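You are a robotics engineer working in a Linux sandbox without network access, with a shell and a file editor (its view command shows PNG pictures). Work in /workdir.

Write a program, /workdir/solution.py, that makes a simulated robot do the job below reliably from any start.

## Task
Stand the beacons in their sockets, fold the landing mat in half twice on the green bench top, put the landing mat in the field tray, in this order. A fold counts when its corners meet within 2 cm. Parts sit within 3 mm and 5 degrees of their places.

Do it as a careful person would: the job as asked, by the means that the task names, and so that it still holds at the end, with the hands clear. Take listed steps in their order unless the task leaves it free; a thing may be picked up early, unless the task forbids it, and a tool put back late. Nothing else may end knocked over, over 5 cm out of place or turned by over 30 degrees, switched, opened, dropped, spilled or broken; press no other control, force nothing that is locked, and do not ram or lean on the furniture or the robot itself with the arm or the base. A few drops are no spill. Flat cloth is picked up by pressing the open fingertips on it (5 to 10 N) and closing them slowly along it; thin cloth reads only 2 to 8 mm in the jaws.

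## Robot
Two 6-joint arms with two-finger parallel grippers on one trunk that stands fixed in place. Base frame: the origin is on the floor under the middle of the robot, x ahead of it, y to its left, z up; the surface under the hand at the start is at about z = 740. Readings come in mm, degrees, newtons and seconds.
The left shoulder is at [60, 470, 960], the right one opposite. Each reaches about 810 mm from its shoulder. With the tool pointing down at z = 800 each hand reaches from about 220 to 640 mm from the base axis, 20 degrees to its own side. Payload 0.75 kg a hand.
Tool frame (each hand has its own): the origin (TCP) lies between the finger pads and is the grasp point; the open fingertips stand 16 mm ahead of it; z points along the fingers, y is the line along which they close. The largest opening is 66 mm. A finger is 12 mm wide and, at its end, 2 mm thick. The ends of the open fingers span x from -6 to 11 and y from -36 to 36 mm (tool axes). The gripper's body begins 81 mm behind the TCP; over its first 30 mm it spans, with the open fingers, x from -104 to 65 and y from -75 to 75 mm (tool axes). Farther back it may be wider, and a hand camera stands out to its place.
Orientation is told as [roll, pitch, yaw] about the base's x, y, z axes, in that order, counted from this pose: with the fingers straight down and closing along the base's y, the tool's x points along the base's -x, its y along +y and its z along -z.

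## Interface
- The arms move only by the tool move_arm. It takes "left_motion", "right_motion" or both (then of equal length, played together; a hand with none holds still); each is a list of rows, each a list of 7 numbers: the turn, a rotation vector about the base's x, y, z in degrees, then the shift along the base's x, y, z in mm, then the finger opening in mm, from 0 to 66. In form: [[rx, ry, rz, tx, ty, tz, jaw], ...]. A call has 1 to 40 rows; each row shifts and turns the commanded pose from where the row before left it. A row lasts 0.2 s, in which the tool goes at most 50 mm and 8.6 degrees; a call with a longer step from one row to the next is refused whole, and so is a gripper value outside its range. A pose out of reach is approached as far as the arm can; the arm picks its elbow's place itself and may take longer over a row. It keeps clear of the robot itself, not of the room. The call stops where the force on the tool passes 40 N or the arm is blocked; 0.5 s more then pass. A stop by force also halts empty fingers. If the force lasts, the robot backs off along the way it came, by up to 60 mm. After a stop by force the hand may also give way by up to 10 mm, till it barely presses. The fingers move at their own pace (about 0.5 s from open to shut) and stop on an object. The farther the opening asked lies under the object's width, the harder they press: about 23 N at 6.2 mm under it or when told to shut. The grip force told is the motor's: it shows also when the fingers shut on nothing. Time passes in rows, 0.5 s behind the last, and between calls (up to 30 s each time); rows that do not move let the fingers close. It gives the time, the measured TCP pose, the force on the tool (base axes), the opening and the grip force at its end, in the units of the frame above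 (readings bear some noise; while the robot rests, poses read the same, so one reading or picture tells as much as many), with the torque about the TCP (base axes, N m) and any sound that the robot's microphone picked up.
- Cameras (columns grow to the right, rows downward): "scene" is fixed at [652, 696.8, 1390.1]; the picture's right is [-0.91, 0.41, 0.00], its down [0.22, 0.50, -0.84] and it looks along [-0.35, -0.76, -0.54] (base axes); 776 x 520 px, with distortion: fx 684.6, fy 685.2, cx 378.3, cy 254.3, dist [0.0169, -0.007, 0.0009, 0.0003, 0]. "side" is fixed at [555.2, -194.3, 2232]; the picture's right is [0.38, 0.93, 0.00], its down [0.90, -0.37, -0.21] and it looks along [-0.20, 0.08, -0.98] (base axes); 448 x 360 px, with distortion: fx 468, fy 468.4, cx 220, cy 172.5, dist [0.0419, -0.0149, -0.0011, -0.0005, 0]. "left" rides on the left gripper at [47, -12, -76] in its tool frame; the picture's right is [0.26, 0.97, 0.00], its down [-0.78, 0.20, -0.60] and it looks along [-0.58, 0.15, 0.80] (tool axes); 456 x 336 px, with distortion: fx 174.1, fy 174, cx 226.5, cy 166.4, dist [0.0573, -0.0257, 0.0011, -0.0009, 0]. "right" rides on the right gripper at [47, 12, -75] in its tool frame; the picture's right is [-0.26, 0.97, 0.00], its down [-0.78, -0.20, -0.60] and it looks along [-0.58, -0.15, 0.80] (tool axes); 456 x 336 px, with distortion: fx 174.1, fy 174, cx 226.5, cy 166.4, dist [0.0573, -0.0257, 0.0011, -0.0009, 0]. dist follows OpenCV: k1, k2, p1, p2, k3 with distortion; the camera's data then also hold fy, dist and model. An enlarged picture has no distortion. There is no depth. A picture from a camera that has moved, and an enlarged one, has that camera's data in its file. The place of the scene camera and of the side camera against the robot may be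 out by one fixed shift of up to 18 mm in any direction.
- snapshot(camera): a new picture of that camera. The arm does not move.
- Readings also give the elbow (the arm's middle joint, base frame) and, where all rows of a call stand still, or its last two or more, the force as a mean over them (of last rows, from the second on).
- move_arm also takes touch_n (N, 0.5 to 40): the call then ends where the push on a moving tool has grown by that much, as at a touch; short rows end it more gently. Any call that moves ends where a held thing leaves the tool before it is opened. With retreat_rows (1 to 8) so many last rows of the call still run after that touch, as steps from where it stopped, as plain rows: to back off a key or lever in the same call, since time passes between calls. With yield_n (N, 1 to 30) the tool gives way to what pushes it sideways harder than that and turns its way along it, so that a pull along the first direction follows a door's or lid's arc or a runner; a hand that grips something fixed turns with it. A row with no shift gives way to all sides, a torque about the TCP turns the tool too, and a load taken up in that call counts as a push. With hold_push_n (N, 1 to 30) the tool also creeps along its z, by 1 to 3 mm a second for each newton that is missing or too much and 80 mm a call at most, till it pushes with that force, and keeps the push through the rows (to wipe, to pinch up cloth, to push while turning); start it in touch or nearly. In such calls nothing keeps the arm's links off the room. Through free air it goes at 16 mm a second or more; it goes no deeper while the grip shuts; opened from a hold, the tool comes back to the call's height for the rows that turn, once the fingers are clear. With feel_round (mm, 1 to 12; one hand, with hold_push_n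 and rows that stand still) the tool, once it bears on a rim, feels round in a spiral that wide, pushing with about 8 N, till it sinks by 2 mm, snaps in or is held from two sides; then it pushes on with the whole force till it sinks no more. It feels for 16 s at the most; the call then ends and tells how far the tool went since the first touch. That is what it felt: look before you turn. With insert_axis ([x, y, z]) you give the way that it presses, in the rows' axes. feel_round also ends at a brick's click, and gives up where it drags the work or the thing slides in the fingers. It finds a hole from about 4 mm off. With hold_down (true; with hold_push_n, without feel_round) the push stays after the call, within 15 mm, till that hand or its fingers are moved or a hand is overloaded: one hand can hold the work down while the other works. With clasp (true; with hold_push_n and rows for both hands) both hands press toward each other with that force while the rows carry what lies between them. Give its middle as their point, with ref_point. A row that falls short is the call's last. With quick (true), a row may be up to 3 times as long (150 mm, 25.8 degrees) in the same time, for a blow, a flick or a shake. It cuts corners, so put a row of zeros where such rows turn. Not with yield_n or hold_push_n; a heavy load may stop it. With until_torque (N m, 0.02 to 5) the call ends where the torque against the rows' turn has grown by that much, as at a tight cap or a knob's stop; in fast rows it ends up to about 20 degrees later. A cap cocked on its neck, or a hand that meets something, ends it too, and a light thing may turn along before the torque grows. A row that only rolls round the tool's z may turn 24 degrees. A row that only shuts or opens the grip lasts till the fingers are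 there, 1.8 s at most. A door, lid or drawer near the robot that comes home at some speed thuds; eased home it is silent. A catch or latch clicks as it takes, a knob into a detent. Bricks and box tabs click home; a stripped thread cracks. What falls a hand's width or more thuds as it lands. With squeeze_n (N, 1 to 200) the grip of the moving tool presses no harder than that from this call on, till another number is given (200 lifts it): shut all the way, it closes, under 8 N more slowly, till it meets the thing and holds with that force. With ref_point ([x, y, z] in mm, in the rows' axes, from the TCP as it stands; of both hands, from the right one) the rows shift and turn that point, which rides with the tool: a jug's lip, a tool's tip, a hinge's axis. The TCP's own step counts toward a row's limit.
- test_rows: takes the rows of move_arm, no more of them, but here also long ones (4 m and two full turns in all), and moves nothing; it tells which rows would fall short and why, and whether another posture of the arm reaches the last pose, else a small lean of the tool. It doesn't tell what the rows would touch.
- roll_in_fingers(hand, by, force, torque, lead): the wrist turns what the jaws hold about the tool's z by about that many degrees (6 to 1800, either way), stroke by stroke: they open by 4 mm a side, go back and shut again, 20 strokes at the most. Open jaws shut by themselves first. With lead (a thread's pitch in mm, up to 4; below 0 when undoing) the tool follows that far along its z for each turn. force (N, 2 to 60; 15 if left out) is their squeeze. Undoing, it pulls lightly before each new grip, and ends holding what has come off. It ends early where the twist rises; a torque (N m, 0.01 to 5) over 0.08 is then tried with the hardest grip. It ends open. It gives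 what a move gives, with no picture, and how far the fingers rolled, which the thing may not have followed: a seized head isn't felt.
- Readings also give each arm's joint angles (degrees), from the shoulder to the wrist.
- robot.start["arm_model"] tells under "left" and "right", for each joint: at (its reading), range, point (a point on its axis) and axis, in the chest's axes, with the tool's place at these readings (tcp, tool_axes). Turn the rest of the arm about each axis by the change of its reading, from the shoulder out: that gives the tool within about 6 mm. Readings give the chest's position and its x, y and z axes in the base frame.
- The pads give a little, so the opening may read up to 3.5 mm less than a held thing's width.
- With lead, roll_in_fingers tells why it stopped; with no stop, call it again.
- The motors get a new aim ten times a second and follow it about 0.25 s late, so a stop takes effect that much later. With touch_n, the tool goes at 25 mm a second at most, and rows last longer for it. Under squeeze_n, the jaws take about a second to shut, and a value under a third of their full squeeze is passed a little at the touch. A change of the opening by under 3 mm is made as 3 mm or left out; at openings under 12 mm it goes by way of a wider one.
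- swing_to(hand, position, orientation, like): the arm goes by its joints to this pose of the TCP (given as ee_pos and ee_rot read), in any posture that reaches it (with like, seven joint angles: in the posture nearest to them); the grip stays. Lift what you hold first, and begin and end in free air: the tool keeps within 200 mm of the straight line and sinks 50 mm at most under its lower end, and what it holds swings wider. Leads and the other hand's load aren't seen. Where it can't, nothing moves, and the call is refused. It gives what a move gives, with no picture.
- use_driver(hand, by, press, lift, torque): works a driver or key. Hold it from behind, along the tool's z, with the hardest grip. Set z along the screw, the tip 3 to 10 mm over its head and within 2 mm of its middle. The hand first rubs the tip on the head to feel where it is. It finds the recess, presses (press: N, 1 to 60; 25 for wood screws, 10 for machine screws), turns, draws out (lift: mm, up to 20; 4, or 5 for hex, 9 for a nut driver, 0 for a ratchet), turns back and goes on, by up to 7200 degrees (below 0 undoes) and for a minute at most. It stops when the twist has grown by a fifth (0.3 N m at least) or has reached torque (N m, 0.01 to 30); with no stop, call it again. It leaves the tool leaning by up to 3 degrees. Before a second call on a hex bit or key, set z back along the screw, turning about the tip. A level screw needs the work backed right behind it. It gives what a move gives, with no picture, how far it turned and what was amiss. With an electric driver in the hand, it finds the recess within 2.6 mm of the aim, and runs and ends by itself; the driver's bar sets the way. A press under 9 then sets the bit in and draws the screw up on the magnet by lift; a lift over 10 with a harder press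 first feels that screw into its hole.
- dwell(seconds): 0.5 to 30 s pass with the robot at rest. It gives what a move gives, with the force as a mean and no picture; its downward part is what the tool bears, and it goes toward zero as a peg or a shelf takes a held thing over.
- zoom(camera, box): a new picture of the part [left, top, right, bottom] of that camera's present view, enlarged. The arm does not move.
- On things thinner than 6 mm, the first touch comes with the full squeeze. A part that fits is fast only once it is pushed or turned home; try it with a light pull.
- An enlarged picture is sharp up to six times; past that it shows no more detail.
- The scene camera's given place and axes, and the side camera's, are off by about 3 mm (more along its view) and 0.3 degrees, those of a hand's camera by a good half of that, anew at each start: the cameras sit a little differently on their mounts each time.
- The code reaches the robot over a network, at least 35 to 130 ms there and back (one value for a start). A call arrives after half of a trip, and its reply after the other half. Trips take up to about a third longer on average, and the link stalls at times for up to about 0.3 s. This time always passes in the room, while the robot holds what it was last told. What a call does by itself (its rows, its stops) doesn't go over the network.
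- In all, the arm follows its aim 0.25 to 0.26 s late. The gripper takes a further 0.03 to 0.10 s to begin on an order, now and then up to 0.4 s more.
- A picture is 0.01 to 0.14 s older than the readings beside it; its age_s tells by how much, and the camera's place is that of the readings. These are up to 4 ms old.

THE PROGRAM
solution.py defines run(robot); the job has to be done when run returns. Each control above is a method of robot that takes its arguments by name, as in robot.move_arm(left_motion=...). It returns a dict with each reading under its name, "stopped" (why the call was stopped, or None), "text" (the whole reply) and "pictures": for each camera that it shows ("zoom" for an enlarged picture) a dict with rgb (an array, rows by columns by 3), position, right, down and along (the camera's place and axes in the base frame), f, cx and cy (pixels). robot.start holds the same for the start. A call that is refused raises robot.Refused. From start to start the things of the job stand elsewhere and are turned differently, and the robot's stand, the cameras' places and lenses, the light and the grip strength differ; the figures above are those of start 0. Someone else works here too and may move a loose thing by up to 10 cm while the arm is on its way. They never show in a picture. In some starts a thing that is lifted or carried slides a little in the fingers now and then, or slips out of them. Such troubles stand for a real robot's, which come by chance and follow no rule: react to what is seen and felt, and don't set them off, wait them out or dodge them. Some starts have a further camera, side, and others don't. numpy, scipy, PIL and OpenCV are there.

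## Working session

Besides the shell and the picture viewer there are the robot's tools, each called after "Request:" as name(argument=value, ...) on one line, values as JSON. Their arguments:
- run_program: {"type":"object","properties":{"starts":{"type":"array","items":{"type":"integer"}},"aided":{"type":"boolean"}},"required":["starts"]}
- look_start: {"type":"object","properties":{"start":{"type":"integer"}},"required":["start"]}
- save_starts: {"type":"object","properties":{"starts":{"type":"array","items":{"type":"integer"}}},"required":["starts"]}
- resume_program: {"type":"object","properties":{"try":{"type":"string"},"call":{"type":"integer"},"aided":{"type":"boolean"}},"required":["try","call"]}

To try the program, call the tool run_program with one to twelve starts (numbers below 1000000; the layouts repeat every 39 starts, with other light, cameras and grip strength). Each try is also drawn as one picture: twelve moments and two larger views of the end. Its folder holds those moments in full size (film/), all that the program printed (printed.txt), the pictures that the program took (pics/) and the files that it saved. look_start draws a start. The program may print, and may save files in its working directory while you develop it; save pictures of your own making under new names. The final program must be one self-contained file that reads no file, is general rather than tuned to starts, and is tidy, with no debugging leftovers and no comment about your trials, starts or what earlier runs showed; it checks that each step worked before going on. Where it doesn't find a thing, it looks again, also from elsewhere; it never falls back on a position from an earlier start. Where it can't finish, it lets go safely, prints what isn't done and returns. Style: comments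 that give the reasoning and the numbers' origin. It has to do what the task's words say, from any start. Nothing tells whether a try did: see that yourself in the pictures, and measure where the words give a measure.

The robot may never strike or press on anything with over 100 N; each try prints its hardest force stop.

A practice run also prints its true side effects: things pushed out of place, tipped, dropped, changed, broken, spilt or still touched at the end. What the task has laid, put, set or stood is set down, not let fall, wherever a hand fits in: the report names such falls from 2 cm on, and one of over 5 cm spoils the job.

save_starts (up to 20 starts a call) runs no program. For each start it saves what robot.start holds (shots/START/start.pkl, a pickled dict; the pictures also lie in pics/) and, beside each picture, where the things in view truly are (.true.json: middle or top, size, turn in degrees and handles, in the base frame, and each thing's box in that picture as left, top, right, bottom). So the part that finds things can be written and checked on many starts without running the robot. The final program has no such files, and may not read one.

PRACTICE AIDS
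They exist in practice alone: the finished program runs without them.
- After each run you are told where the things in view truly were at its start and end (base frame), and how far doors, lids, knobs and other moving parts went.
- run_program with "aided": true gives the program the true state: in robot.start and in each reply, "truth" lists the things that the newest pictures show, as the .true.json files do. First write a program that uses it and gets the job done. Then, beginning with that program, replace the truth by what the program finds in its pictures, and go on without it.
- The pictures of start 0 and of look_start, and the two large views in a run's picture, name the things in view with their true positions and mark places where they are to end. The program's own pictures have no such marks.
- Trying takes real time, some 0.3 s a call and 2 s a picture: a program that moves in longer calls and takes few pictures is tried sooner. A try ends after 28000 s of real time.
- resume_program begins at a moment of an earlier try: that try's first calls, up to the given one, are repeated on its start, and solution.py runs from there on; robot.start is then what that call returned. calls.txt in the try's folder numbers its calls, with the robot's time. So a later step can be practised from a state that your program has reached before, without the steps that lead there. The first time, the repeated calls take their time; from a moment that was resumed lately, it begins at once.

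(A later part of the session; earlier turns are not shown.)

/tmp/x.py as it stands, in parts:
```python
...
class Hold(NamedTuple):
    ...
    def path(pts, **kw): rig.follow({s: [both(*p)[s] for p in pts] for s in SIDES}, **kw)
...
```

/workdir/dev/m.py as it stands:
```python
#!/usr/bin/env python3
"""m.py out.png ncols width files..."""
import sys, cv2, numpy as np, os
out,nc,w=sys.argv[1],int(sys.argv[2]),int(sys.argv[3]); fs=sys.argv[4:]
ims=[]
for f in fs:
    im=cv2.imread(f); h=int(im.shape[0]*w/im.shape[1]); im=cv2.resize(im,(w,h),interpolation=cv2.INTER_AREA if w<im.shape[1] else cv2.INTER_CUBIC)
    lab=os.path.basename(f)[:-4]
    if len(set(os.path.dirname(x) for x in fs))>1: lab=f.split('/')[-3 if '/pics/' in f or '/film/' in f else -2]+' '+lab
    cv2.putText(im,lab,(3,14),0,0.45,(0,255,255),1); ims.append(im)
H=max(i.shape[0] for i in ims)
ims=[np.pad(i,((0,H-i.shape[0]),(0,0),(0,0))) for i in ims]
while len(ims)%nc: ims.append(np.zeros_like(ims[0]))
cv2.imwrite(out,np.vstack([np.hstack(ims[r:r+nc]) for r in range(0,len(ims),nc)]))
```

Request:
run_program(starts=[5,11,14,19,20,18,34,4,0,2,12,13], aided=true)

```text
start 5: the program ran to its end; ended at 81 s after 76 calls; force stops 0; side effects: none; picture: runs/014_start5/film.png
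truly, at the start (base frame, mm): landing beacon middle [367.0, -181.0, 769.0], turned -42.0 degrees; landing beacon middle [456.0, -305.0, 769.0], turned -67.0 degrees; landing beacon middle [582.0, -232.0, 769.0], turned 104.0 degrees; landing mat middle [465.0, 95.0, 746.0], its own corners [[283.0, 242.0, 740.0], [300.0, -95.0, 753.0], [592.0, 98.0, 741.0], [642.0, 254.0, 740.0]], 82% lying open; green bench top top [548.0, -170.0, 740.0], turned -90.0 degrees; field tray top [426.0, -495.0, 744.0], turned -90.0 degrees; field tray middle [399.0, -495.0, 754.0], turned -90.0 degrees
truly, at the end (base frame, mm): landing beacon middle [367.0, -181.0, 769.0], turned -42.0 degrees; landing beacon middle [456.0, -305.0, 769.0], turned -67.0 degrees; landing beacon middle [582.0, -232.0, 769.0], turned 104.0 degrees; landing mat middle [341.0, 189.0, 754.0], its own corners [[291.0, 289.0, 747.0], [339.0, 297.0, 740.0], [295.0, 172.0, 743.0], [269.0, 248.0, 740.0]], 22% lying open; green bench top top [548.0, -170.0, 740.0], turned -90.0 degrees; field tray top [426.0, -495.0, 744.0], turned -90.0 degrees; field tray middle [399.0, -495.0, 754.0], turned -90.0 degrees
V (0, 0, 0, 40, 0, 0, 0)
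PINCH 40 10 0 {'left': 1.6, 'right': 1.6}
LAID true [[538, 270, 870], [535, -92, 877], [351, -38, 751], [274, 257, 740]] seen [[281, 254], [283, -15]] tips [[538, 251, 868], [535, -86, 873]]
BEFORE [[294, 305, 750], [297, -51, 764], [352, -24, 752], [271, 258, 740]] tips [[295, 285, 748], [297, -44, 752]]
FOLD1 [[290, 301, 745], [278, -48, 740], [355, -22, 752], [271, 258, 740]] err [19, 43, 5] [-77, -26, -12] rel tips [[-5, 16, -3], [-19, -4, -12]]
PINCH 44 10 0 {'left': 1.7}
BEFORE2 [[290, 289, 746], [334, 296, 745], [303, 171, 741], [270, 248, 740]] tips [365, 258, 754]
FOLD2 [[291, 289, 747], [339, 297, 740], [295, 172, 743], [269, 248, 740]] max 133

start 11: the program ran to its end; ended at 92 s after 91 calls; force stops 0; side effects: none; picture: runs/014_start11/film.png
truly, at the start (base frame, mm): landing beacon middle [335.0, -239.0, 769.0], turned 69.0 degrees; landing beacon middle [434.0, -226.0, 769.0], turned 67.0 degrees; landing beacon middle [502.0, -154.0, 769.0], turned 67.0 degrees; landing mat middle [448.0, 129.0, 746.0], its own corners [[281.0, 293.0, 740.0], [266.0, -44.0, 751.0], [574.0, 120.0, 741.0], [640.0, 271.0, 740.0]], 82% lying open; green bench top top [548.0, -120.0, 740.0], turned -90.0 degrees; field tray top [426.0, -445.0, 744.0], turned -90.0 degrees; field tray middle [399.0, -445.0, 754.0], turned -90.0 degrees
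truly, at the end (base frame, mm): landing beacon middle [335.0, -239.0, 769.0], turned 69.0 degrees; landing beacon middle [434.0, -226.0, 769.0], turned 67.0 degrees; landing beacon middle [502.0, -154.0, 769.0], turned 67.0 degrees; landing mat middle [370.0, 216.0, 748.0], its own corners [[308.0, 292.0, 740.0], [350.0, 301.0, 740.0], [329.0, 266.0, 787.0], [306.0, 279.0, 740.0]], 19% lying open; green bench top top [548.0, -120.0, 740.0], turned -90.0 degrees; field tray top [426.0, -445.0, 744.0], turned -90.0 degrees; field tray middle [399.0, -445.0, 754.0], turned -90.0 degrees
V (0, 25, 0, 40, 1, 0, 25)
PINCH 40 10 0 {'left': 0.0, 'right': 1.7}
PINCH 40 10 0 {'left': 1.7}
LAID true [[536, 259, 866], [533, -100, 870], [315, -68, 741], [307, 265, 741]] seen [[304, 260], [314, -60]] tips [[537, 251, 866], [536, -84, 873]]
BEFORE [[318, 274, 750], [328, -75, 759], [320, -87, 751], [319, 264, 741]] tips [[319, 264, 749], [329, -62, 752]]
FOLD1 [[307, 272, 740], [308, -77, 741], [306, -87, 740], [308, 263, 740]] err [-1, 9, 0] [2, 10, 1] rel tips [[-12, 8, -9], [-21, -15, -11]]
PINCH 44 10 1 {'left': 1.7}
BEFORE2 [[311, 273, 740], [355, 281, 740], [331, 238, 777], [309, 262, 740]] tips [377, 244, 753]
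FOLD2 [[308, 292, 740], [350, 301, 740], [329, 266, 787], [306, 279, 740]] max 62

start 14: the program ran to its end; ended at 77 s after 76 calls; force stops 0; side effects: none; picture: runs/014_start14/film.png
truly, at the start (base frame, mm): landing beacon middle [407.0, -307.0, 769.0], turned -122.0 degrees; landing beacon middle [339.0, -234.0, 769.0], turned -28.0 degrees; landing beacon middle [316.0, -157.0, 769.0], turned 126.0 degrees; landing mat middle [469.0, 65.0, 746.0], its own corners [[307.0, 235.0, 740.0], [281.0, -102.0, 751.0], [596.0, 51.0, 741.0], [665.0, 204.0, 740.0]], 82% lying open; green bench top top [548.0, -170.0, 740.0], turned -90.0 degrees; field tray top [426.0, -495.0, 744.0], turned -90.0 degrees; field tray middle [399.0, -495.0, 754.0], turned -90.0 degrees
truly, at the end (base frame, mm): landing beacon middle [407.0, -307.0, 769.0], turned -122.0 degrees; landing beacon middle [339.0, -234.0, 769.0], turned -28.0 degrees; landing beacon middle [235.0, -167.0, 769.0], turned 124.0 degrees; landing mat middle [365.0, 151.0, 751.0], its own corners [[312.0, 244.0, 744.0], [330.0, 239.0, 770.0], [310.0, 135.0, 746.0], [292.0, 239.0, 741.0]], 22% lying open; green bench top top [548.0, -170.0, 740.0], turned -90.0 degrees; field tray top [426.0, -495.0, 744.0], turned -90.0 degrees; field tray middle [399.0, -495.0, 754.0], turned -90.0 degrees
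V (28, 0, 0, 40, 1, 30, 0)
PINCH 40 10 0 {'left': 1.2, 'right': 1.6}
LAID true [[566, 262, 867], [568, -90, 852], [322, -73, 740], [302, 252, 742]] seen [[297, 250], [306, -90]] tips [[563, 251, 865], [561, -84, 874]]
BEFORE [[314, 258, 750], [325, -92, 744], [322, -82, 740], [294, 254, 740]] tips [[312, 244, 748], [321, -83, 749]]
FOLD1 [[309, 255, 744], [301, -91, 741], [304, -85, 740], [293, 255, 741]] err [16, 0, 3] [-3, -6, 1] rel tips [[-3, 11, -4], [-20, -8, -8]]
PINCH 44 10 1 {'left': 1.6}
BEFORE2 [[311, 243, 742], [317, 163, 855], [329, 140, 831], [292, 239, 740]] tips [369, 172, 828]
FOLD2 [[312, 244, 744], [330, 239, 770], [310, 135, 746], [292, 239, 741]] max 109

start 19: the program ran to its end; ended at 76 s after 77 calls; force stops 0; side effects: none; picture: runs/014_start19/film.png
truly, at the start (base frame, mm): landing beacon middle [316.0, -177.0, 769.0], turned -125.0 degrees; landing beacon middle [485.0, -252.0, 769.0], turned 173.0 degrees; landing beacon middle [488.0, -166.0, 769.0], turned -165.0 degrees; landing mat middle [478.0, 93.0, 746.0], its own corners [[282.0, 221.0, 740.0], [333.0, -113.0, 753.0], [604.0, 109.0, 741.0], [638.0, 269.0, 740.0]], 81% lying open; green bench top top [548.0, -120.0, 740.0], turned -90.0 degrees; field tray top [426.0, -445.0, 744.0], turned -90.0 degrees; field tray middle [399.0, -445.0, 754.0], turned -90.0 degrees
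truly, at the end (base frame, mm): landing beacon middle [316.0, -177.0, 769.0], turned -125.0 degrees; landing beacon middle [485.0, -252.0, 769.0], turned 173.0 degrees; landing beacon middle [488.0, -166.0, 769.0], turned -165.0 degrees; landing mat middle [344.0, 173.0, 752.0], its own corners [[286.0, 273.0, 745.0], [320.0, 262.0, 777.0], [311.0, 169.0, 752.0], [283.0, 222.0, 740.0]], 23% lying open; green bench top top [548.0, -120.0, 740.0], turned -90.0 degrees; field tray top [426.0, -445.0, 744.0], turned -90.0 degrees; field tray middle [399.0, -445.0, 754.0], turned -90.0 degrees
V (0, 0, 1, 40, 1, 0, 0)
PINCH 40 10 1 {'left': 1.6, 'right': 1.8}
LAID true [[542, 257, 864], [540, -109, 876], [378, -53, 744], [279, 223, 740]] seen [[273, 233], [292, -36]] tips [[537, 250, 865], [534, -83, 873]]
BEFORE [[288, 272, 748], [311, -85, 761], [381, -43, 740], [284, 221, 740]] tips [[285, 263, 748], [308, -64, 751]]
FOLD1 [[287, 268, 745], [308, -86, 740], [382, -41, 740], [285, 220, 740]] err [2, 48, 5] [-74, -45, 0] rel tips [[2, 5, -3], [0, -22, -11]]
PINCH 44 10 1 {'left': 1.6}
BEFORE2 [[289, 274, 745], [326, 247, 779], [319, 170, 754], [286, 223, 741]] tips [359, 243, 752]
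FOLD2 [[286, 273, 745], [320, 262, 777], [311, 169, 752], [283, 222, 740]] max 107

start 20: the program ran to its end; ended at 86 s after 77 calls; force stops 0; side effects: none; picture: runs/014_start20/film.png
truly, at the start (base frame, mm): landing beacon middle [581.0, -246.0, 769.0], turned 111.0 degrees; landing beacon middle [480.0, -294.0, 769.0], turned 92.0 degrees; landing beacon middle [421.0, -218.0, 769.0], turned 106.0 degrees; landing mat middle [477.0, 102.0, 746.0], its own corners [[311.0, 267.0, 740.0], [294.0, -69.0, 752.0], [604.0, 93.0, 741.0], [670.0, 243.0, 740.0]], 82% lying open; green bench top top [548.0, -170.0, 740.0], turned -90.0 degrees; field tray top [426.0, -495.0, 744.0], turned -90.0 degrees; field tray middle [399.0, -495.0, 754.0], turned -90.0 degrees
truly, at the end (base frame, mm): landing beacon middle [581.0, -246.0, 769.0], turned 111.0 degrees; landing beacon middle [480.0, -294.0, 769.0], turned 92.0 degrees; landing beacon middle [421.0, -218.0, 769.0], turned 106.0 degrees; landing mat middle [333.0, 197.0, 754.0], its own corners [[261.0, 300.0, 741.0], [322.0, 304.0, 740.0], [308.0, 188.0, 742.0], [283.0, 261.0, 741.0]], 22% lying open; green bench top top [548.0, -170.0, 740.0], turned -90.0 degrees; field tray top [426.0, -495.0, 744.0], turned -90.0 degrees; field tray middle [399.0, -495.0, 754.0], turned -90.0 degrees
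V (0, 25, 1, 40, 0, 30, 0)
PINCH 40 10 1 {'left': 1.5, 'right': 1.5}
LAID true [[537, 271, 857], [527, -92, 875], [365, -27, 745], [273, 265, 743]] seen [[273, 258], [286, -6]] tips [[538, 252, 862], [535, -83, 873]]
BEFORE [[282, 311, 744], [298, -47, 764], [372, -11, 744], [285, 268, 742]] tips [[286, 291, 748], [301, -38, 748]]
FOLD1 [[258, 306, 741], [269, -42, 752], [370, -10, 744], [284, 269, 740]] err [-26, 37, 1] [-101, -32, 8] rel tips [[-28, 15, -7], [-32, -4, 4]]
PINCH 44 10 0 {'left': 1.5}
BEFORE2 [[261, 299, 741], [324, 302, 740], [309, 188, 743], [284, 261, 740]] tips [344, 266, 751]
FOLD2 [[261, 300, 741], [322, 304, 740], [308, 188, 742], [283, 261, 741]] max 121

start 18: the program ran to its end; ended at 89 s after 85 calls; force stops 0; side effects: none; picture: runs/014_start18/film.png
truly, at the start (base frame, mm): landing beacon middle [400.0, -185.0, 769.0], turned 49.0 degrees; landing beacon middle [471.0, -207.0, 769.0], turned -140.0 degrees; landing beacon middle [638.0, -199.0, 769.0], turned 74.0 degrees; landing mat middle [429.0, 180.0, 746.0], its own corners [[315.0, 384.0, 740.0], [204.0, 67.0, 753.0], [548.0, 135.0, 741.0], [653.0, 262.0, 740.0]], 81% lying open; green bench top top [548.0, -120.0, 740.0], turned -90.0 degrees; field tray top [426.0, -445.0, 744.0], turned -90.0 degrees; field tray middle [399.0, -445.0, 754.0], turned -90.0 degrees
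truly, at the end (base frame, mm): landing beacon middle [400.0, -185.0, 769.0], turned 49.0 degrees; landing beacon middle [471.0, -207.0, 769.0], turned -140.0 degrees; landing beacon middle [638.0, -199.0, 769.0], turned 74.0 degrees; landing mat middle [388.0, 169.0, 754.0], its own corners [[333.0, 257.0, 740.0], [353.0, 276.0, 741.0], [339.0, 122.0, 741.0], [371.0, 195.0, 740.0]], 19% lying open; green bench top top [548.0, -120.0, 740.0], turned -90.0 degrees; field tray top [426.0, -445.0, 744.0], turned -90.0 degrees; field tray middle [399.0, -445.0, 754.0], turned -90.0 degrees
V (28, 0, 1, 40, 0, 30, 0)
PREDRAG right 26
PINCH 40 10 1 {'left': 1.8, 'right': 1.8}
LAID true [[572, 264, 864], [576, -94, 880], [389, -45, 740], [353, 218, 740]] seen [[320, 228], [309, -18]] tips [[561, 248, 866], [559, -83, 875]]
BEFORE [[344, 278, 746], [326, -68, 756], [397, -39, 748], [370, 212, 743]] tips [[336, 268, 748], [320, -63, 746]]
FOLD1 [[338, 276, 740], [319, -64, 749], [398, -40, 747], [370, 211, 743]] err [-32, 65, -3] [-79, -24, 2] rel tips [[2, 8, -8], [-1, -1, 3]]
PINCH 44 10 0 {'left': 1.8}
BEFORE2 [[334, 257, 740], [333, 245, 750], [346, 132, 746], [371, 195, 741]] tips [399, 238, 752]
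FOLD2 [[333, 257, 740], [353, 276, 741], [339, 122, 741], [371, 195, 740]] max 155

start 34: the program ran to its end; ended at 80 s after 79 calls; force stops 0; side effects: none; picture: runs/014_start34/film.png
truly, at the start (base frame, mm): landing beacon middle [498.0, -162.0, 769.0], turned 39.0 degrees; landing beacon middle [572.0, -155.0, 769.0], turned -106.0 degrees; landing beacon middle [483.0, -245.0, 769.0], turned -4.0 degrees; landing mat middle [470.0, 142.0, 746.0], its own corners [[344.0, 340.0, 740.0], [253.0, 15.0, 753.0], [592.0, 105.0, 741.0], [689.0, 237.0, 740.0]], 82% lying open; green bench top top [548.0, -120.0, 740.0], turned -90.0 degrees; field tray top [426.0, -445.0, 744.0], turned -90.0 degrees; field tray middle [399.0, -445.0, 754.0], turned -90.0 degrees
truly, at the end (base frame, mm): landing beacon middle [498.0, -162.0, 769.0], turned 39.0 degrees; landing beacon middle [572.0, -155.0, 769.0], turned -106.0 degrees; landing beacon middle [483.0, -245.0, 769.0], turned -4.0 degrees; landing mat middle [361.0, 171.0, 749.0], its own corners [[303.0, 260.0, 743.0], [293.0, 259.0, 742.0], [322.0, 227.0, 761.0], [282.0, 230.0, 741.0]], 22% lying open; green bench top top [548.0, -120.0, 740.0], turned -90.0 degrees; field tray top [426.0, -445.0, 744.0], turned -90.0 degrees; field tray middle [399.0, -445.0, 754.0], turned -90.0 degrees
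V (0, 0, 0, 30, 1, 30, 25)
PINCH 30 10 0 {'left': 1.5, 'right': 1.5}
LAID true [[540, 256, 864], [537, -106, 873], [330, -54, 740], [286, 249, 742]] seen [[284, 253], [272, -48]] tips [[537, 248, 866], [535, -86, 872]]
BEFORE [[300, 274, 746], [287, -80, 758], [302, -75, 740], [283, 246, 741]] tips [[298, 268, 747], [285, -64, 747]]
FOLD1 [[301, 272, 744], [270, -76, 740], [303, -76, 741], [284, 246, 741]] err [17, 26, 3] [-33, 0, -1] rel tips [[3, 4, -3], [-15, -12, -7]]
PINCH 44 10 1 {'left': 1.8}
BEFORE2 [[304, 259, 744], [302, 258, 748], [322, 207, 760], [282, 230, 741]] tips [364, 227, 758]
FOLD2 [[303, 260, 743], [293, 259, 742], [322, 227, 761], [282, 230, 741]] max 47

start 4: the program ran to its end; ended at 102 s after 87 calls; force stops 0; side effects: none; picture: runs/014_start4/film.png
truly, at the start (base frame, mm): landing beacon middle [278.0, -213.0, 769.0], turned -107.0 degrees; landing beacon middle [379.0, -223.0, 769.0], turned 135.0 degrees; landing beacon middle [469.0, -201.0, 769.0], turned -175.0 degrees; landing mat middle [437.0, 97.0, 746.0], its own corners [[242.0, 228.0, 740.0], [289.0, -107.0, 751.0], [562.0, 111.0, 741.0], [599.0, 272.0, 740.0]], 82% lying open; green bench top top [548.0, -170.0, 740.0], turned -90.0 degrees; field tray top [426.0, -495.0, 744.0], turned -90.0 degrees; field tray middle [399.0, -495.0, 754.0], turned -90.0 degrees
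truly, at the end (base frame, mm): landing beacon middle [278.0, -213.0, 769.0], turned -107.0 degrees; landing beacon middle [379.0, -223.0, 769.0], turned 135.0 degrees; landing beacon middle [469.0, -201.0, 769.0], turned -175.0 degrees; landing mat middle [367.0, 211.0, 749.0], its own corners [[308.0, 291.0, 741.0], [291.0, 302.0, 743.0], [329.0, 282.0, 760.0], [290.0, 255.0, 740.0]], 22% lying open; green bench top top [548.0, -170.0, 740.0], turned -90.0 degrees; field tray top [426.0, -495.0, 744.0], turned -90.0 degrees; field tray middle [399.0, -495.0, 754.0], turned -90.0 degrees
V (28, 0, 0, 30, 0, 0, 25)
PREDRAG left 4
PINCH 30 10 0 {'left': 1.4, 'right': 1.4}
LAID true [[564, 268, 861], [560, -90, 873], [327, -60, 740], [300, 261, 741]] seen [[296, 254], [291, -60]] tips [[563, 251, 864], [562, -83, 872]]
BEFORE [[317, 288, 746], [300, -73, 758], [326, -67, 740], [293, 258, 744]] tips [[311, 259, 748], [303, -68, 746]]
FOLD1 [[311, 280, 749], [290, -72, 740], [325, -67, 740], [293, 258, 745]] err [18, 22, 4] [-35, -5, 0] rel tips [[0, 21, 1], [-13, -4, -6]]
PINCH 44 10 0 {'left': 1.4}
BEFORE2 [[312, 268, 742], [300, 279, 741], [337, 243, 762], [294, 238, 741]] tips [372, 237, 754]
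FOLD2 [[308, 291, 741], [291, 302, 743], [329, 282, 760], [290, 255, 740]] max 51

start 0: the program ran to its end; ended at 103 s after 117 calls; force stops 0; side effects: none; picture: runs/014_start0/film.png
truly, at the start (base frame, mm): landing beacon middle [463.0, -194.0, 769.0], turned 178.0 degrees; landing beacon middle [345.0, -174.0, 769.0], turned -137.0 degrees; landing beacon middle [533.0, -145.0, 769.0], turned -57.0 degrees; landing mat middle [437.0, 200.0, 746.0], its own corners [[235.0, 317.0, 740.0], [302.0, -12.0, 751.0], [563.0, 222.0, 741.0], [589.0, 385.0, 740.0]], 82% lying open; green bench top top [548.0, -120.0, 740.0], turned -90.0 degrees; field tray top [426.0, -445.0, 744.0], turned -90.0 degrees; field tray middle [399.0, -445.0, 754.0], turned -90.0 degrees
truly, at the end (base frame, mm): landing beacon middle [463.0, -194.0, 769.0], turned 178.0 degrees; landing beacon middle [345.0, -174.0, 769.0], turned -137.0 degrees; landing beacon middle [533.0, -145.0, 769.0], turned -57.0 degrees; landing mat middle [408.0, 207.0, 752.0], its own corners [[350.0, 289.0, 740.0], [411.0, 302.0, 746.0], [330.0, 210.0, 740.0], [376.0, 274.0, 740.0]], 20% lying open; green bench top top [548.0, -120.0, 740.0], turned -90.0 degrees; field tray top [426.0, -445.0, 744.0], turned -90.0 degrees; field tray middle [399.0, -445.0, 754.0], turned -90.0 degrees
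V (0, 0, 1, 30, 1, 30, 0)
PREDRAG left 12
PINCH 30 10 1 {'left': 0.0, 'right': 0.0}
PINCH 30 10 1 {'left': 0.0, 'right': 1.7}
PINCH 30 10 1 {'left': 1.8}
LAID true [[539, 263, 878], [541, -101, 882], [397, -51, 740], [362, 257, 752]] seen [[359, 260], [341, -3]] tips [[536, 246, 868], [534, -80, 875]]
BEFORE [[377, 308, 758], [357, -49, 760], [419, -44, 743], [386, 282, 743]] tips [[374, 291, 747], [354, -36, 751]]
FOLD1 [[357, 296, 740], [350, -48, 747], [420, -44, 742], [382, 277, 740]] err [-25, 19, 0] [-70, -4, 5] rel tips [[-17, 5, -7], [-4, -12, -4]]
PINCH 44 10 1 {'left': 1.7}
BEFORE2 [[351, 288, 740], [411, 265, 792], [332, 205, 740], [379, 273, 741]] tips [425, 275, 752]
FOLD2 [[350, 289, 740], [411, 302, 746], [330, 210, 740], [376, 274, 740]] max 123

start 2: the program ran to its end; ended at 51 s after 47 calls; force stops 0; side effects: landing mat is still touched; picture: runs/014_start2/film.png
truly, at the start (base frame, mm): landing beacon middle [331.0, -243.0, 769.0], turned 90.0 degrees; landing beacon middle [415.0, -256.0, 769.0], turned 14.0 degrees; landing beacon middle [470.0, -159.0, 769.0], turned 15.0 degrees; landing mat middle [445.0, 72.0, 746.0], its own corners [[263.0, 219.0, 740.0], [279.0, -117.0, 753.0], [573.0, 75.0, 741.0], [623.0, 231.0, 740.0]], 80% lying open; green bench top top [548.0, -120.0, 740.0], turned -90.0 degrees; field tray top [426.0, -445.0, 744.0], turned -90.0 degrees; field tray middle [399.0, -445.0, 754.0], turned -90.0 degrees
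truly, at the end (base frame, mm): landing beacon middle [331.0, -243.0, 769.0], turned 90.0 degrees; landing beacon middle [415.0, -256.0, 769.0], turned 14.0 degrees; landing beacon middle [470.0, -159.0, 769.0], turned 15.0 degrees; landing mat middle [411.0, 59.0, 746.0], its own corners [[275.0, 225.0, 763.0], [275.0, -114.0, 740.0], [533.0, 41.0, 741.0], [596.0, 222.0, 740.0]], 80% lying open; green bench top top [548.0, -120.0, 740.0], turned -90.0 degrees; field tray top [426.0, -445.0, 744.0], turned -90.0 degrees; field tray middle [399.0, -445.0, 754.0], turned -90.0 degrees
V (0, 0, 0, 40, 0, 30, 0)
PINCH 40 10 0 {'left': 1.7, 'right': 0.0}
PINCH 40 10 0 {'right': 0.0}
PINCH 40 10 0 {'right': 0.0}

start 12: the program ran to its end; ended at 102 s after 97 calls; force stops 0; side effects: none; picture: runs/014_start12/film.png
truly, at the start (base frame, mm): landing beacon middle [507.0, -319.0, 769.0], turned 130.0 degrees; landing beacon middle [622.0, -275.0, 769.0], turned -75.0 degrees; landing beacon middle [505.0, -183.0, 769.0], turned 117.0 degrees; landing mat middle [377.0, 101.0, 746.0], its own corners [[201.0, 255.0, 740.0], [204.0, -82.0, 752.0], [505.0, 99.0, 741.0], [561.0, 255.0, 740.0]], 80% lying open; green bench top top [548.0, -170.0, 740.0], turned -90.0 degrees; field tray top [426.0, -495.0, 744.0], turned -90.0 degrees; field tray middle [399.0, -495.0, 754.0], turned -90.0 degrees
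truly, at the end (base frame, mm): landing beacon middle [507.0, -319.0, 769.0], turned 130.0 degrees; landing beacon middle [622.0, -275.0, 769.0], turned -75.0 degrees; landing beacon middle [505.0, -183.0, 769.0], turned 117.0 degrees; landing mat middle [367.0, 199.0, 751.0], its own corners [[296.0, 264.0, 740.0], [352.0, 294.0, 748.0], [350.0, 256.0, 787.0], [294.0, 254.0, 740.0]], 19% lying open; green bench top top [548.0, -170.0, 740.0], turned -90.0 degrees; field tray top [426.0, -495.0, 744.0], turned -90.0 degrees; field tray middle [399.0, -495.0, 754.0], turned -90.0 degrees
V (0, 0, 1, 40, 1, 30, 0)
PREDRAG left 20
PREDRAG right 20
PINCH 40 10 1 {'left': 1.8, 'right': 1.8}
LAID true [[544, 259, 860], [539, -97, 866], [307, -79, 740], [292, 250, 740]] seen [[288, 256], [303, -69]] tips [[538, 248, 867], [535, -81, 874]]
BEFORE [[306, 267, 741], [321, -90, 745], [313, -92, 745], [295, 254, 740]] tips [[303, 257, 748], [316, -71, 748]]
FOLD1 [[307, 267, 740], [311, -80, 742], [312, -90, 742], [299, 255, 740]] err [8, 12, 0] [-1, 10, 0] rel tips [[4, 10, -8], [-5, -9, -6]]
PINCH 44 10 1 {'left': 1.8}
BEFORE2 [[298, 261, 740], [355, 254, 777], [358, 236, 782], [297, 252, 741]] tips [367, 250, 752]
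FOLD2 [[296, 265, 740], [352, 294, 748], [349, 256, 787], [294, 254, 741]] max 72

start 13: the program ran to its end; ended at 90 s after 85 calls; force stops 0; side effects: none; picture: runs/014_start13/film.png
truly, at the start (base frame, mm): landing beacon middle [292.0, -180.0, 769.0], turned -70.0 degrees; landing beacon middle [579.0, -245.0, 769.0], turned -143.0 degrees; landing beacon middle [560.0, -151.0, 769.0], turned 153.0 degrees; landing mat middle [435.0, 163.0, 746.0], its own corners [[211.0, 231.0, 740.0], [354.0, -75.0, 753.0], [552.0, 215.0, 741.0], [539.0, 379.0, 740.0]], 82% lying open; green bench top top [548.0, -120.0, 740.0], turned -90.0 degrees; field tray top [426.0, -445.0, 744.0], turned -90.0 degrees; field tray middle [399.0, -445.0, 754.0], turned -90.0 degrees
truly, at the end (base frame, mm): landing beacon middle [292.0, -180.0, 769.0], turned -70.0 degrees; landing beacon middle [579.0, -245.0, 769.0], turned -143.0 degrees; landing beacon middle [560.0, -151.0, 769.0], turned 153.0 degrees; landing mat middle [346.0, 190.0, 750.0], its own corners [[299.0, 295.0, 740.0], [358.0, 283.0, 740.0], [236.0, 185.0, 740.0], [306.0, 274.0, 741.0]], 26% lying open; green bench top top [548.0, -120.0, 740.0], turned -90.0 degrees; field tray top [426.0, -445.0, 744.0], turned -90.0 degrees; field tray middle [399.0, -445.0, 754.0], turned -90.0 degrees
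V (0, 0, 0, 40, 1, 0, 0)
PREDRAG left 20
PINCH 40 10 0 {'left': 1.8, 'right': 1.5}
LAID true [[537, 264, 861], [536, -102, 877], [326, -62, 748], [298, 269, 741]] seen [[295, 263], [284, -25]] tips [[538, 248, 866], [536, -83, 872]]
BEFORE [[311, 300, 743], [294, -57, 762], [315, -59, 759], [307, 275, 740]] tips [[310, 282, 748], [296, -44, 749]]
FOLD1 [[300, 294, 741], [280, -56, 742], [321, -56, 761], [308, 274, 740]] err [-8, 20, 1] [-41, 0, -19] rel tips [[-10, 12, -7], [-16, -12, -7]]
PINCH 44 10 1 {'left': 1.5}
BEFORE2 [[297, 295, 740], [356, 287, 740], [235, 182, 740], [306, 274, 740]] tips [375, 259, 752]
FOLD2 [[299, 295, 740], [358, 283, 740], [236, 185, 740], [306, 274, 741]] max 156
```

```bash
cd /workdir && cat > dev/after.py <<'E'
#!/usr/bin/env python3
"""after.py run key nth starts...: the nth picture file after the log line starting with key"""
import sys,re,glob,os
run,key,nth=sys.argv[1],sys.argv[2],int(sys.argv[3])
for d in ([f'runs/{run}_start{s}' for s in sys.argv[4:]] or sorted(glob.glob(f'runs/{run}_start*'))):
    last=0; found=False
    for l in open(d+'/log.txt'):
        m=re.match(r' (\d+) t=',l)
        if m: last=int(m.group(1))
        if l.startswith(key): found=True; break
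    if not found: continue
    fs=[f for f in sorted(glob.glob(d+'/pics/*.png')) if int(os.path.basename(f)[:3])>last]
    if nth<len(fs): print(fs[nth])
E
python3 dev/m.py view/a.png 4 480 $(python3 dev/after.py 014 HANG 0)
```

```text
(no output)
```

View /workdir/view/a.png

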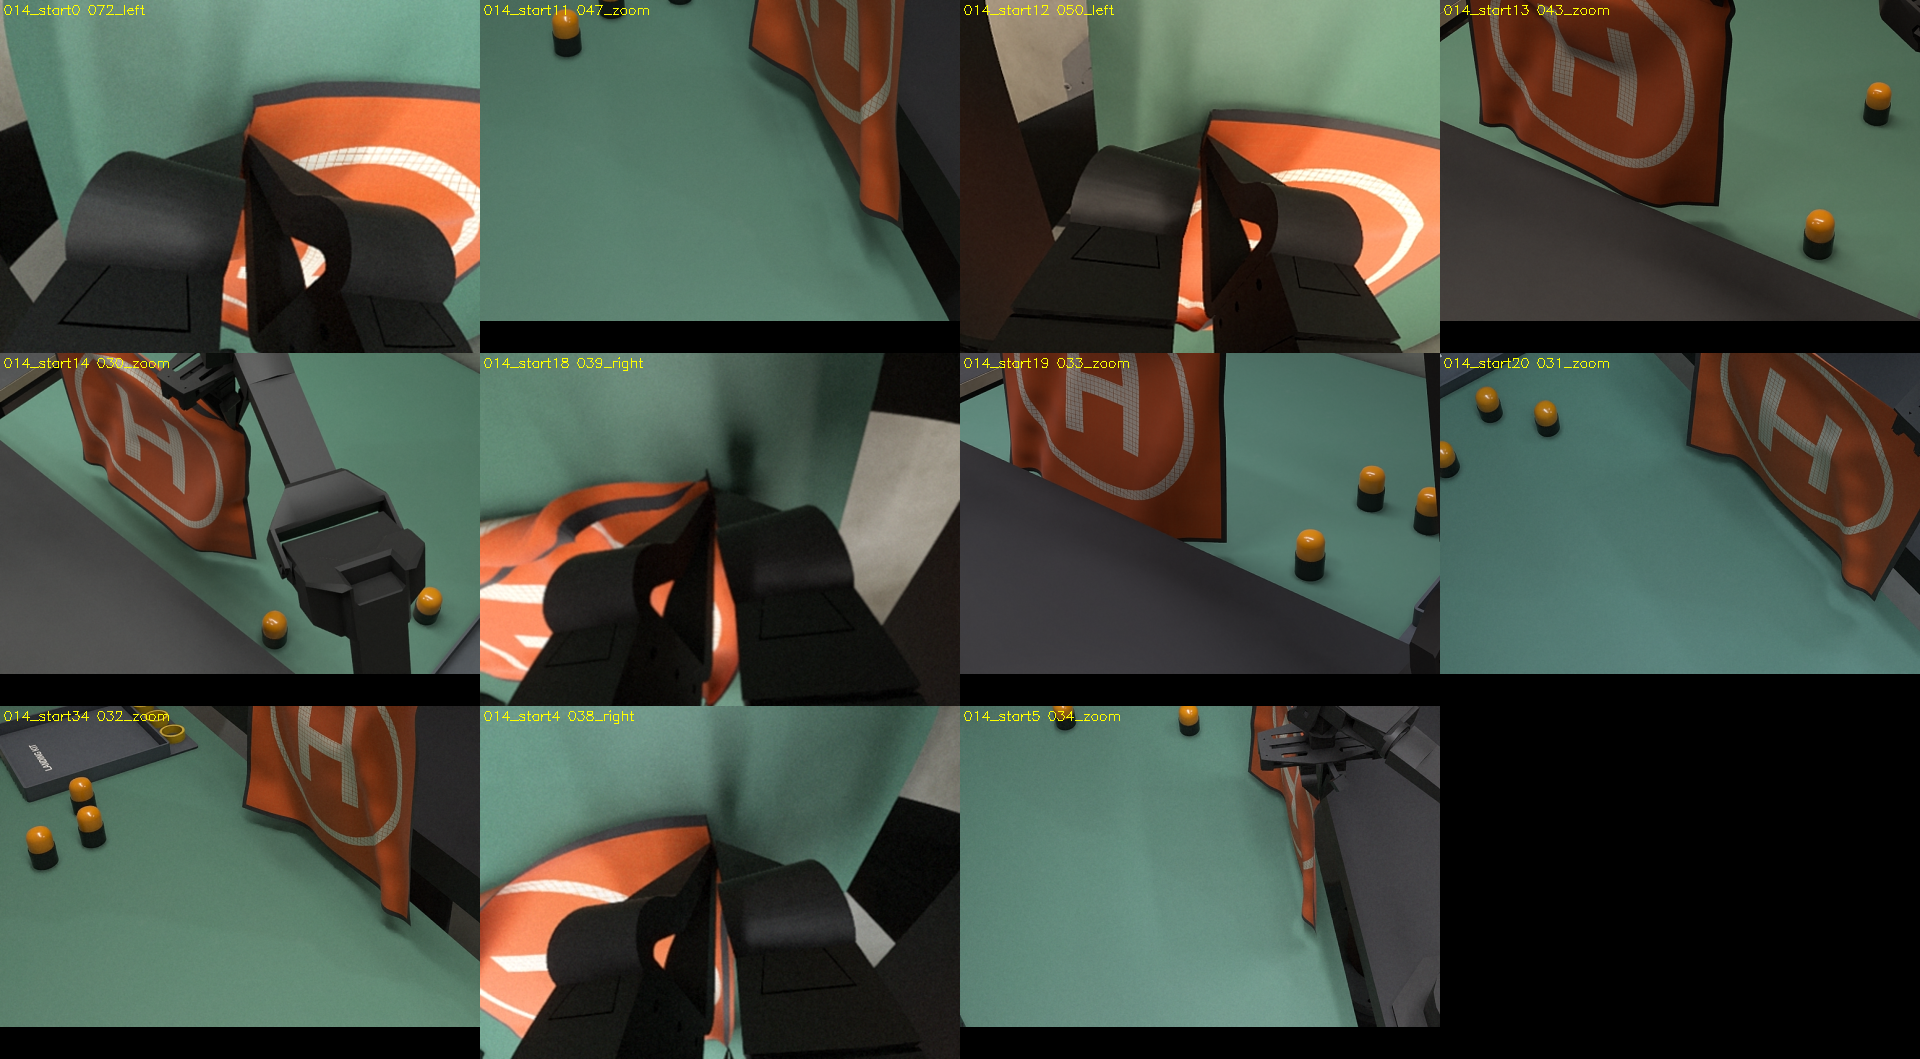

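```bash
cd /workdir && grep -n "HANG" -B3 -A2 runs/014_start4/log.txt | cut -c1-160; sed -n 36,46p runs/014_start4/calls.txt | cut -c1-120; L=""; for s in 5 19 20 18 34 4 13 0; do L="$L $(ls runs/014_start$s/d*_mat.png | tail -2)"; done; python3 dev/m.py view/a.png 4 450 $L
```

```text
39- 35 t=46 l [298.5,232.8,1125.5] [-0.3,-0.5,-89.7] F[-2,0,-6] o1.4 g33 | r [294.6,-61.5,1138.6] [-1.7,-0.9,90.0] F[-3,-8,-6] o1.4 g33   
40- 36 t=47 l [264.0,248.9,1116.2] [0.1,-0.4,-90.2] F[6,-6,4] o1.4 g33 | r [268.6,-72.6,1101.3] [-0.0,1.3,89.6] F[6,12,5] o1.4 g33   
41- 37 t=49 l [263.3,249.3,1115.9] [0.1,-0.4,-90.3] F[6,-6,5] o1.4 g33 | r [267.6,-73.7,1098.6] [0.2,1.7,89.6] F[7,14,6] o1.4 g33   
42:HANG
43-  TRUE mat [[260, 265, 1097], [270, -79, 1098], [304, -53, 756], [249, 285, 775]] top 1102.0 open 0.09
44- 39 t=53 l [562.8,251.0,880.1] [0.3,-0.9,-89.8] F[-12,5,0] o1.4 g33 | r [562.2,-92.7,885.1] [1.3,-35.8,88.2] F[-12,-6,1] o1.4 g33   
36 47.2 s move_arm
37 48.6 s move_arm
38 48.7 s zoom
39 52.9 s move_arm
40 52.9 s zoom
41 53.0 s zoom
42 56.2 s move_arm
43 56.2 s snapshot
44 56.4 s snapshot
45 58.0 s move_arm
46 58.8 s move_arm
```

View /workdir/view/a.png

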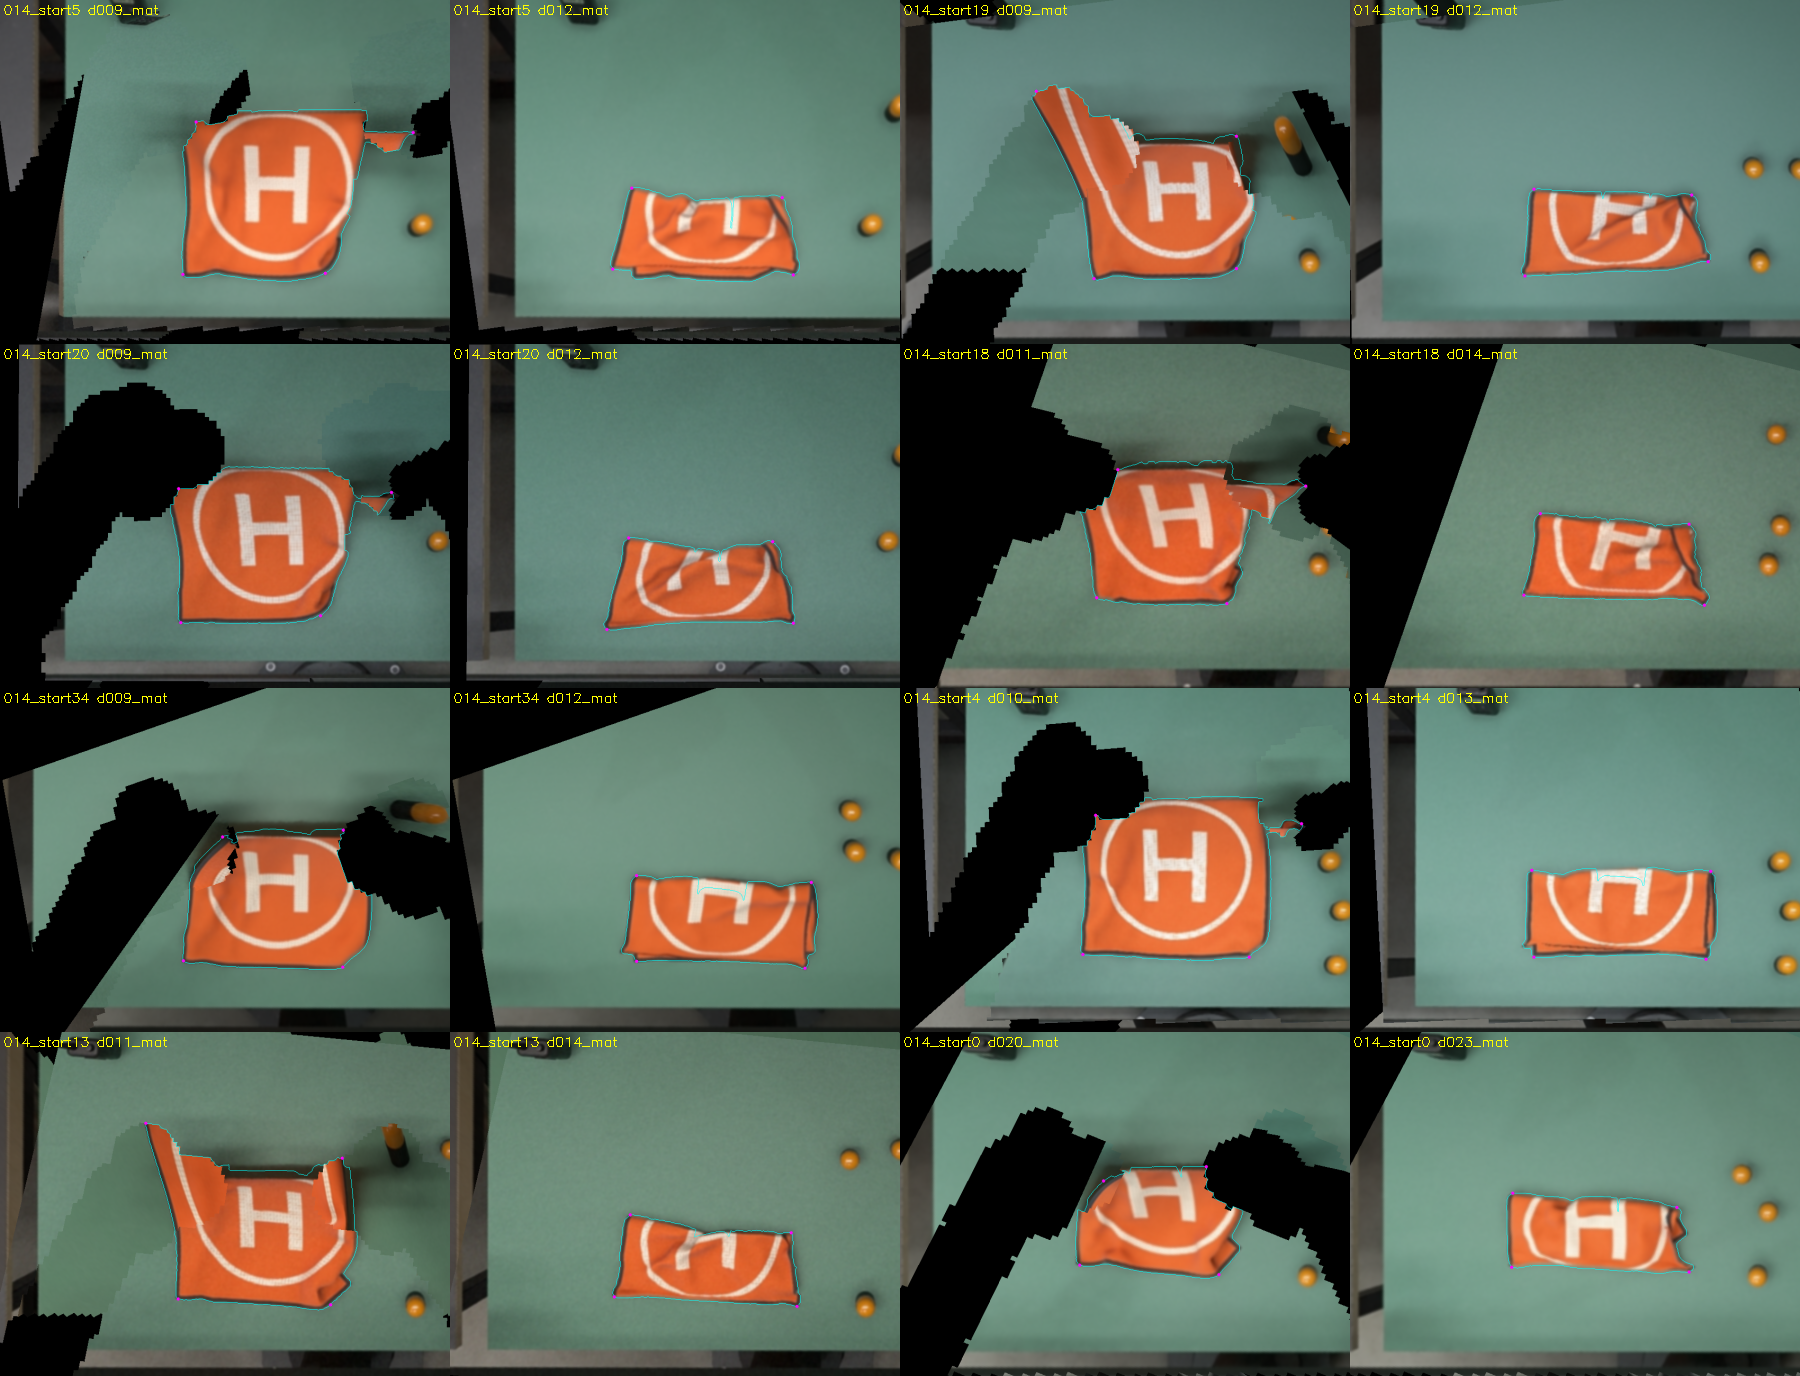

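```bash
cd /workdir && for d in runs/014_start*; do echo "$d $(grep -A1 '^HANG' $d/log.txt | tail -1) $(grep '^rel' $d/log.txt)"; done | cut -c10-; for d in runs/013_start*; do echo "$d $(grep -A1 '^HANG base' $d/log.txt | tail -1)"; done | cut -c10-; for s in 5 19 2; do grep -E "TRUE|PINCH" runs/014_start$s/log.txt | head -6; done
```

```text
start0   TRUE mat [[246, 263, 1107], [239, -97, 1114], [278, -45, 843], [260, 250, 846]] top 1114.0 open 0.09 rel [[0, 16, 10], [7, -16, 13]]
start11   TRUE mat [[237, 255, 1093], [247, -94, 1092], [282, -64, 772], [225, 270, 800]] top 1096.0 open 0.08 rel [[0, 10, 2], [1, -13, 9]]
start12   TRUE mat [[247, 260, 1087], [246, -95, 1080], [288, -72, 790], [243, 261, 790]] top 1099.0 open 0.09 rel [[5, 10, -6], [8, -19, -3]]
start13   TRUE mat [[240, 263, 1091], [239, -86, 1101], [277, -52, 764], [231, 287, 793]] top 1107.0 open 0.09 rel [[-4, 18, -5], [8, -11, 15]]
start14   TRUE mat [[267, 261, 1102], [274, -86, 1074], [309, -67, 760], [264, 274, 769]] top 1107.0 open 0.08 rel [[3, 14, 1], [9, -11, -8]]
start18   TRUE mat [[281, 260, 1090], [279, -90, 1119], [347, -54, 809], [272, 229, 769]] top 1119.0 open 0.1 rel [[16, 16, -1], [15, -12, 16]]
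start19   TRUE mat [[238, 252, 1104], [243, -98, 1094], [285, -75, 759], [232, 260, 771]] top 1104.0 open 0.08 rel [[0, 7, 0], [8, -20, 11]]
start2  
start20   TRUE mat [[233, 265, 1099], [239, -86, 1100], [276, -55, 762], [235, 280, 779]] top 1114.0 open 0.07 rel [[-2, 20, -4], [-2, -9, 18]]
start34   TRUE mat [[244, 257, 1093], [248, -94, 1094], [292, -79, 766], [246, 256, 766]] top 1096.0 open 0.08 rel [[6, 8, -2], [1, -16, 12]]
start4   TRUE mat [[260, 265, 1097], [270, -79, 1098], [304, -53, 756], [249, 285, 775]] top 1102.0 open 0.09 rel [[-2, 21, -2], [6, -5, 16]]
start5   TRUE mat [[238, 266, 1101], [244, -85, 1096], [283, -58, 757], [232, 274, 770]] top 1103.0 open 0.08 rel [[-3, 20, 3], [3, -7, 13]]
start11   TRUE mat [[255, 212, 1073], [254, -129, 1080], [296, -105, 840], [248, 220, 851]] top 1102.0 open 0.08
start14   TRUE mat [[258, 220, 1062], [256, -117, 1062], [305, -107, 775], [249, 228, 781]] top 1084.0 open 0.1
start18   TRUE mat [[244, 208, 1107], [245, -103, 1114], [296, 20, 855], [315, 188, 795]] top 1124.0 open 0.15
start19   TRUE mat [[250, 208, 1053], [262, -125, 1068], [299, -89, 811], [260, 225, 829]] top 1079.0 open 0.1
start20   TRUE mat [[224, 184, 1099], [221, -104, 1080], [319, -93, 819], [276, 218, 804]] top 1108.0 open 0.11
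start34   TRUE mat [[232, 193, 1103], [247, -90, 1120], [371, -58, 826], [261, 195, 806]] top 1120.0 open 0.14
start4   TRUE mat [[257, 226, 1090], [260, -111, 1102], [292, -108, 756], [244, 233, 760]] top 1104.0 open 0.1
start5   TRUE mat [[256, 230, 1076], [252, -117, 1068], [318, -106, 824], [257, 206, 805]] top 1091.0 open 0.07
  TRUE mat [[283, 242, 740], [300, -95, 753], [592, 98, 741], [642, 254, 740]] top 774.0 open 0.82
  TRUE mat [[283, 242, 740], [300, -95, 753], [592, 98, 741], [642, 255, 740]] top 774.0 open 0.82
  TRUE mat [[284, 240, 740], [308, -95, 747], [584, 99, 741], [642, 255, 740]] top 773.0 open 0.82
  TRUE mat [[293, 247, 767], [315, -98, 766], [559, 76, 751], [621, 268, 740]] top 783.0 open 0.84
  TRUE mat [[293, 247, 766], [315, -98, 766], [556, 75, 742], [621, 268, 740]] top 783.0 open 0.84
PINCH 40 10 0 {'left': 1.6, 'right': 1.6}
  TRUE mat [[282, 221, 740], [333, -113, 753], [604, 109, 741], [638, 269, 740]] top 774.0 open 0.81
  TRUE mat [[282, 221, 740], [333, -113, 752], [604, 109, 741], [638, 269, 740]] top 773.0 open 0.82
  TRUE mat [[283, 220, 740], [340, -112, 747], [593, 108, 741], [638, 269, 740]] top 775.0 open 0.82
  TRUE mat [[309, 234, 762], [361, -103, 761], [579, 97, 741], [631, 285, 740]] top 784.0 open 0.84
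  TRUE mat [[309, 234, 762], [361, -103, 761], [580, 97, 741], [631, 285, 740]] top 784.0 open 0.84
PINCH 40 10 1 {'left': 1.6, 'right': 1.8}
  TRUE mat [[263, 219, 740], [279, -117, 753], [573, 75, 741], [623, 231, 740]] top 774.0 open 0.8
  TRUE mat [[265, 217, 740], [282, -118, 742], [572, 75, 741], [623, 231, 740]] top 773.0 open 0.81
  TRUE mat [[275, 226, 759], [274, -119, 740], [559, 58, 741], [598, 246, 740]] top 774.0 open 0.84
PINCH 40 10 0 {'left': 1.7, 'right': 0.0}
  TRUE mat [[275, 226, 760], [274, -119, 740], [560, 59, 741], [598, 246, 740]] top 774.0 open 0.83
  TRUE mat [[275, 226, 760], [273, -118, 740], [558, 59, 741], [597, 247, 740]] top 774.0 open 0.84
```

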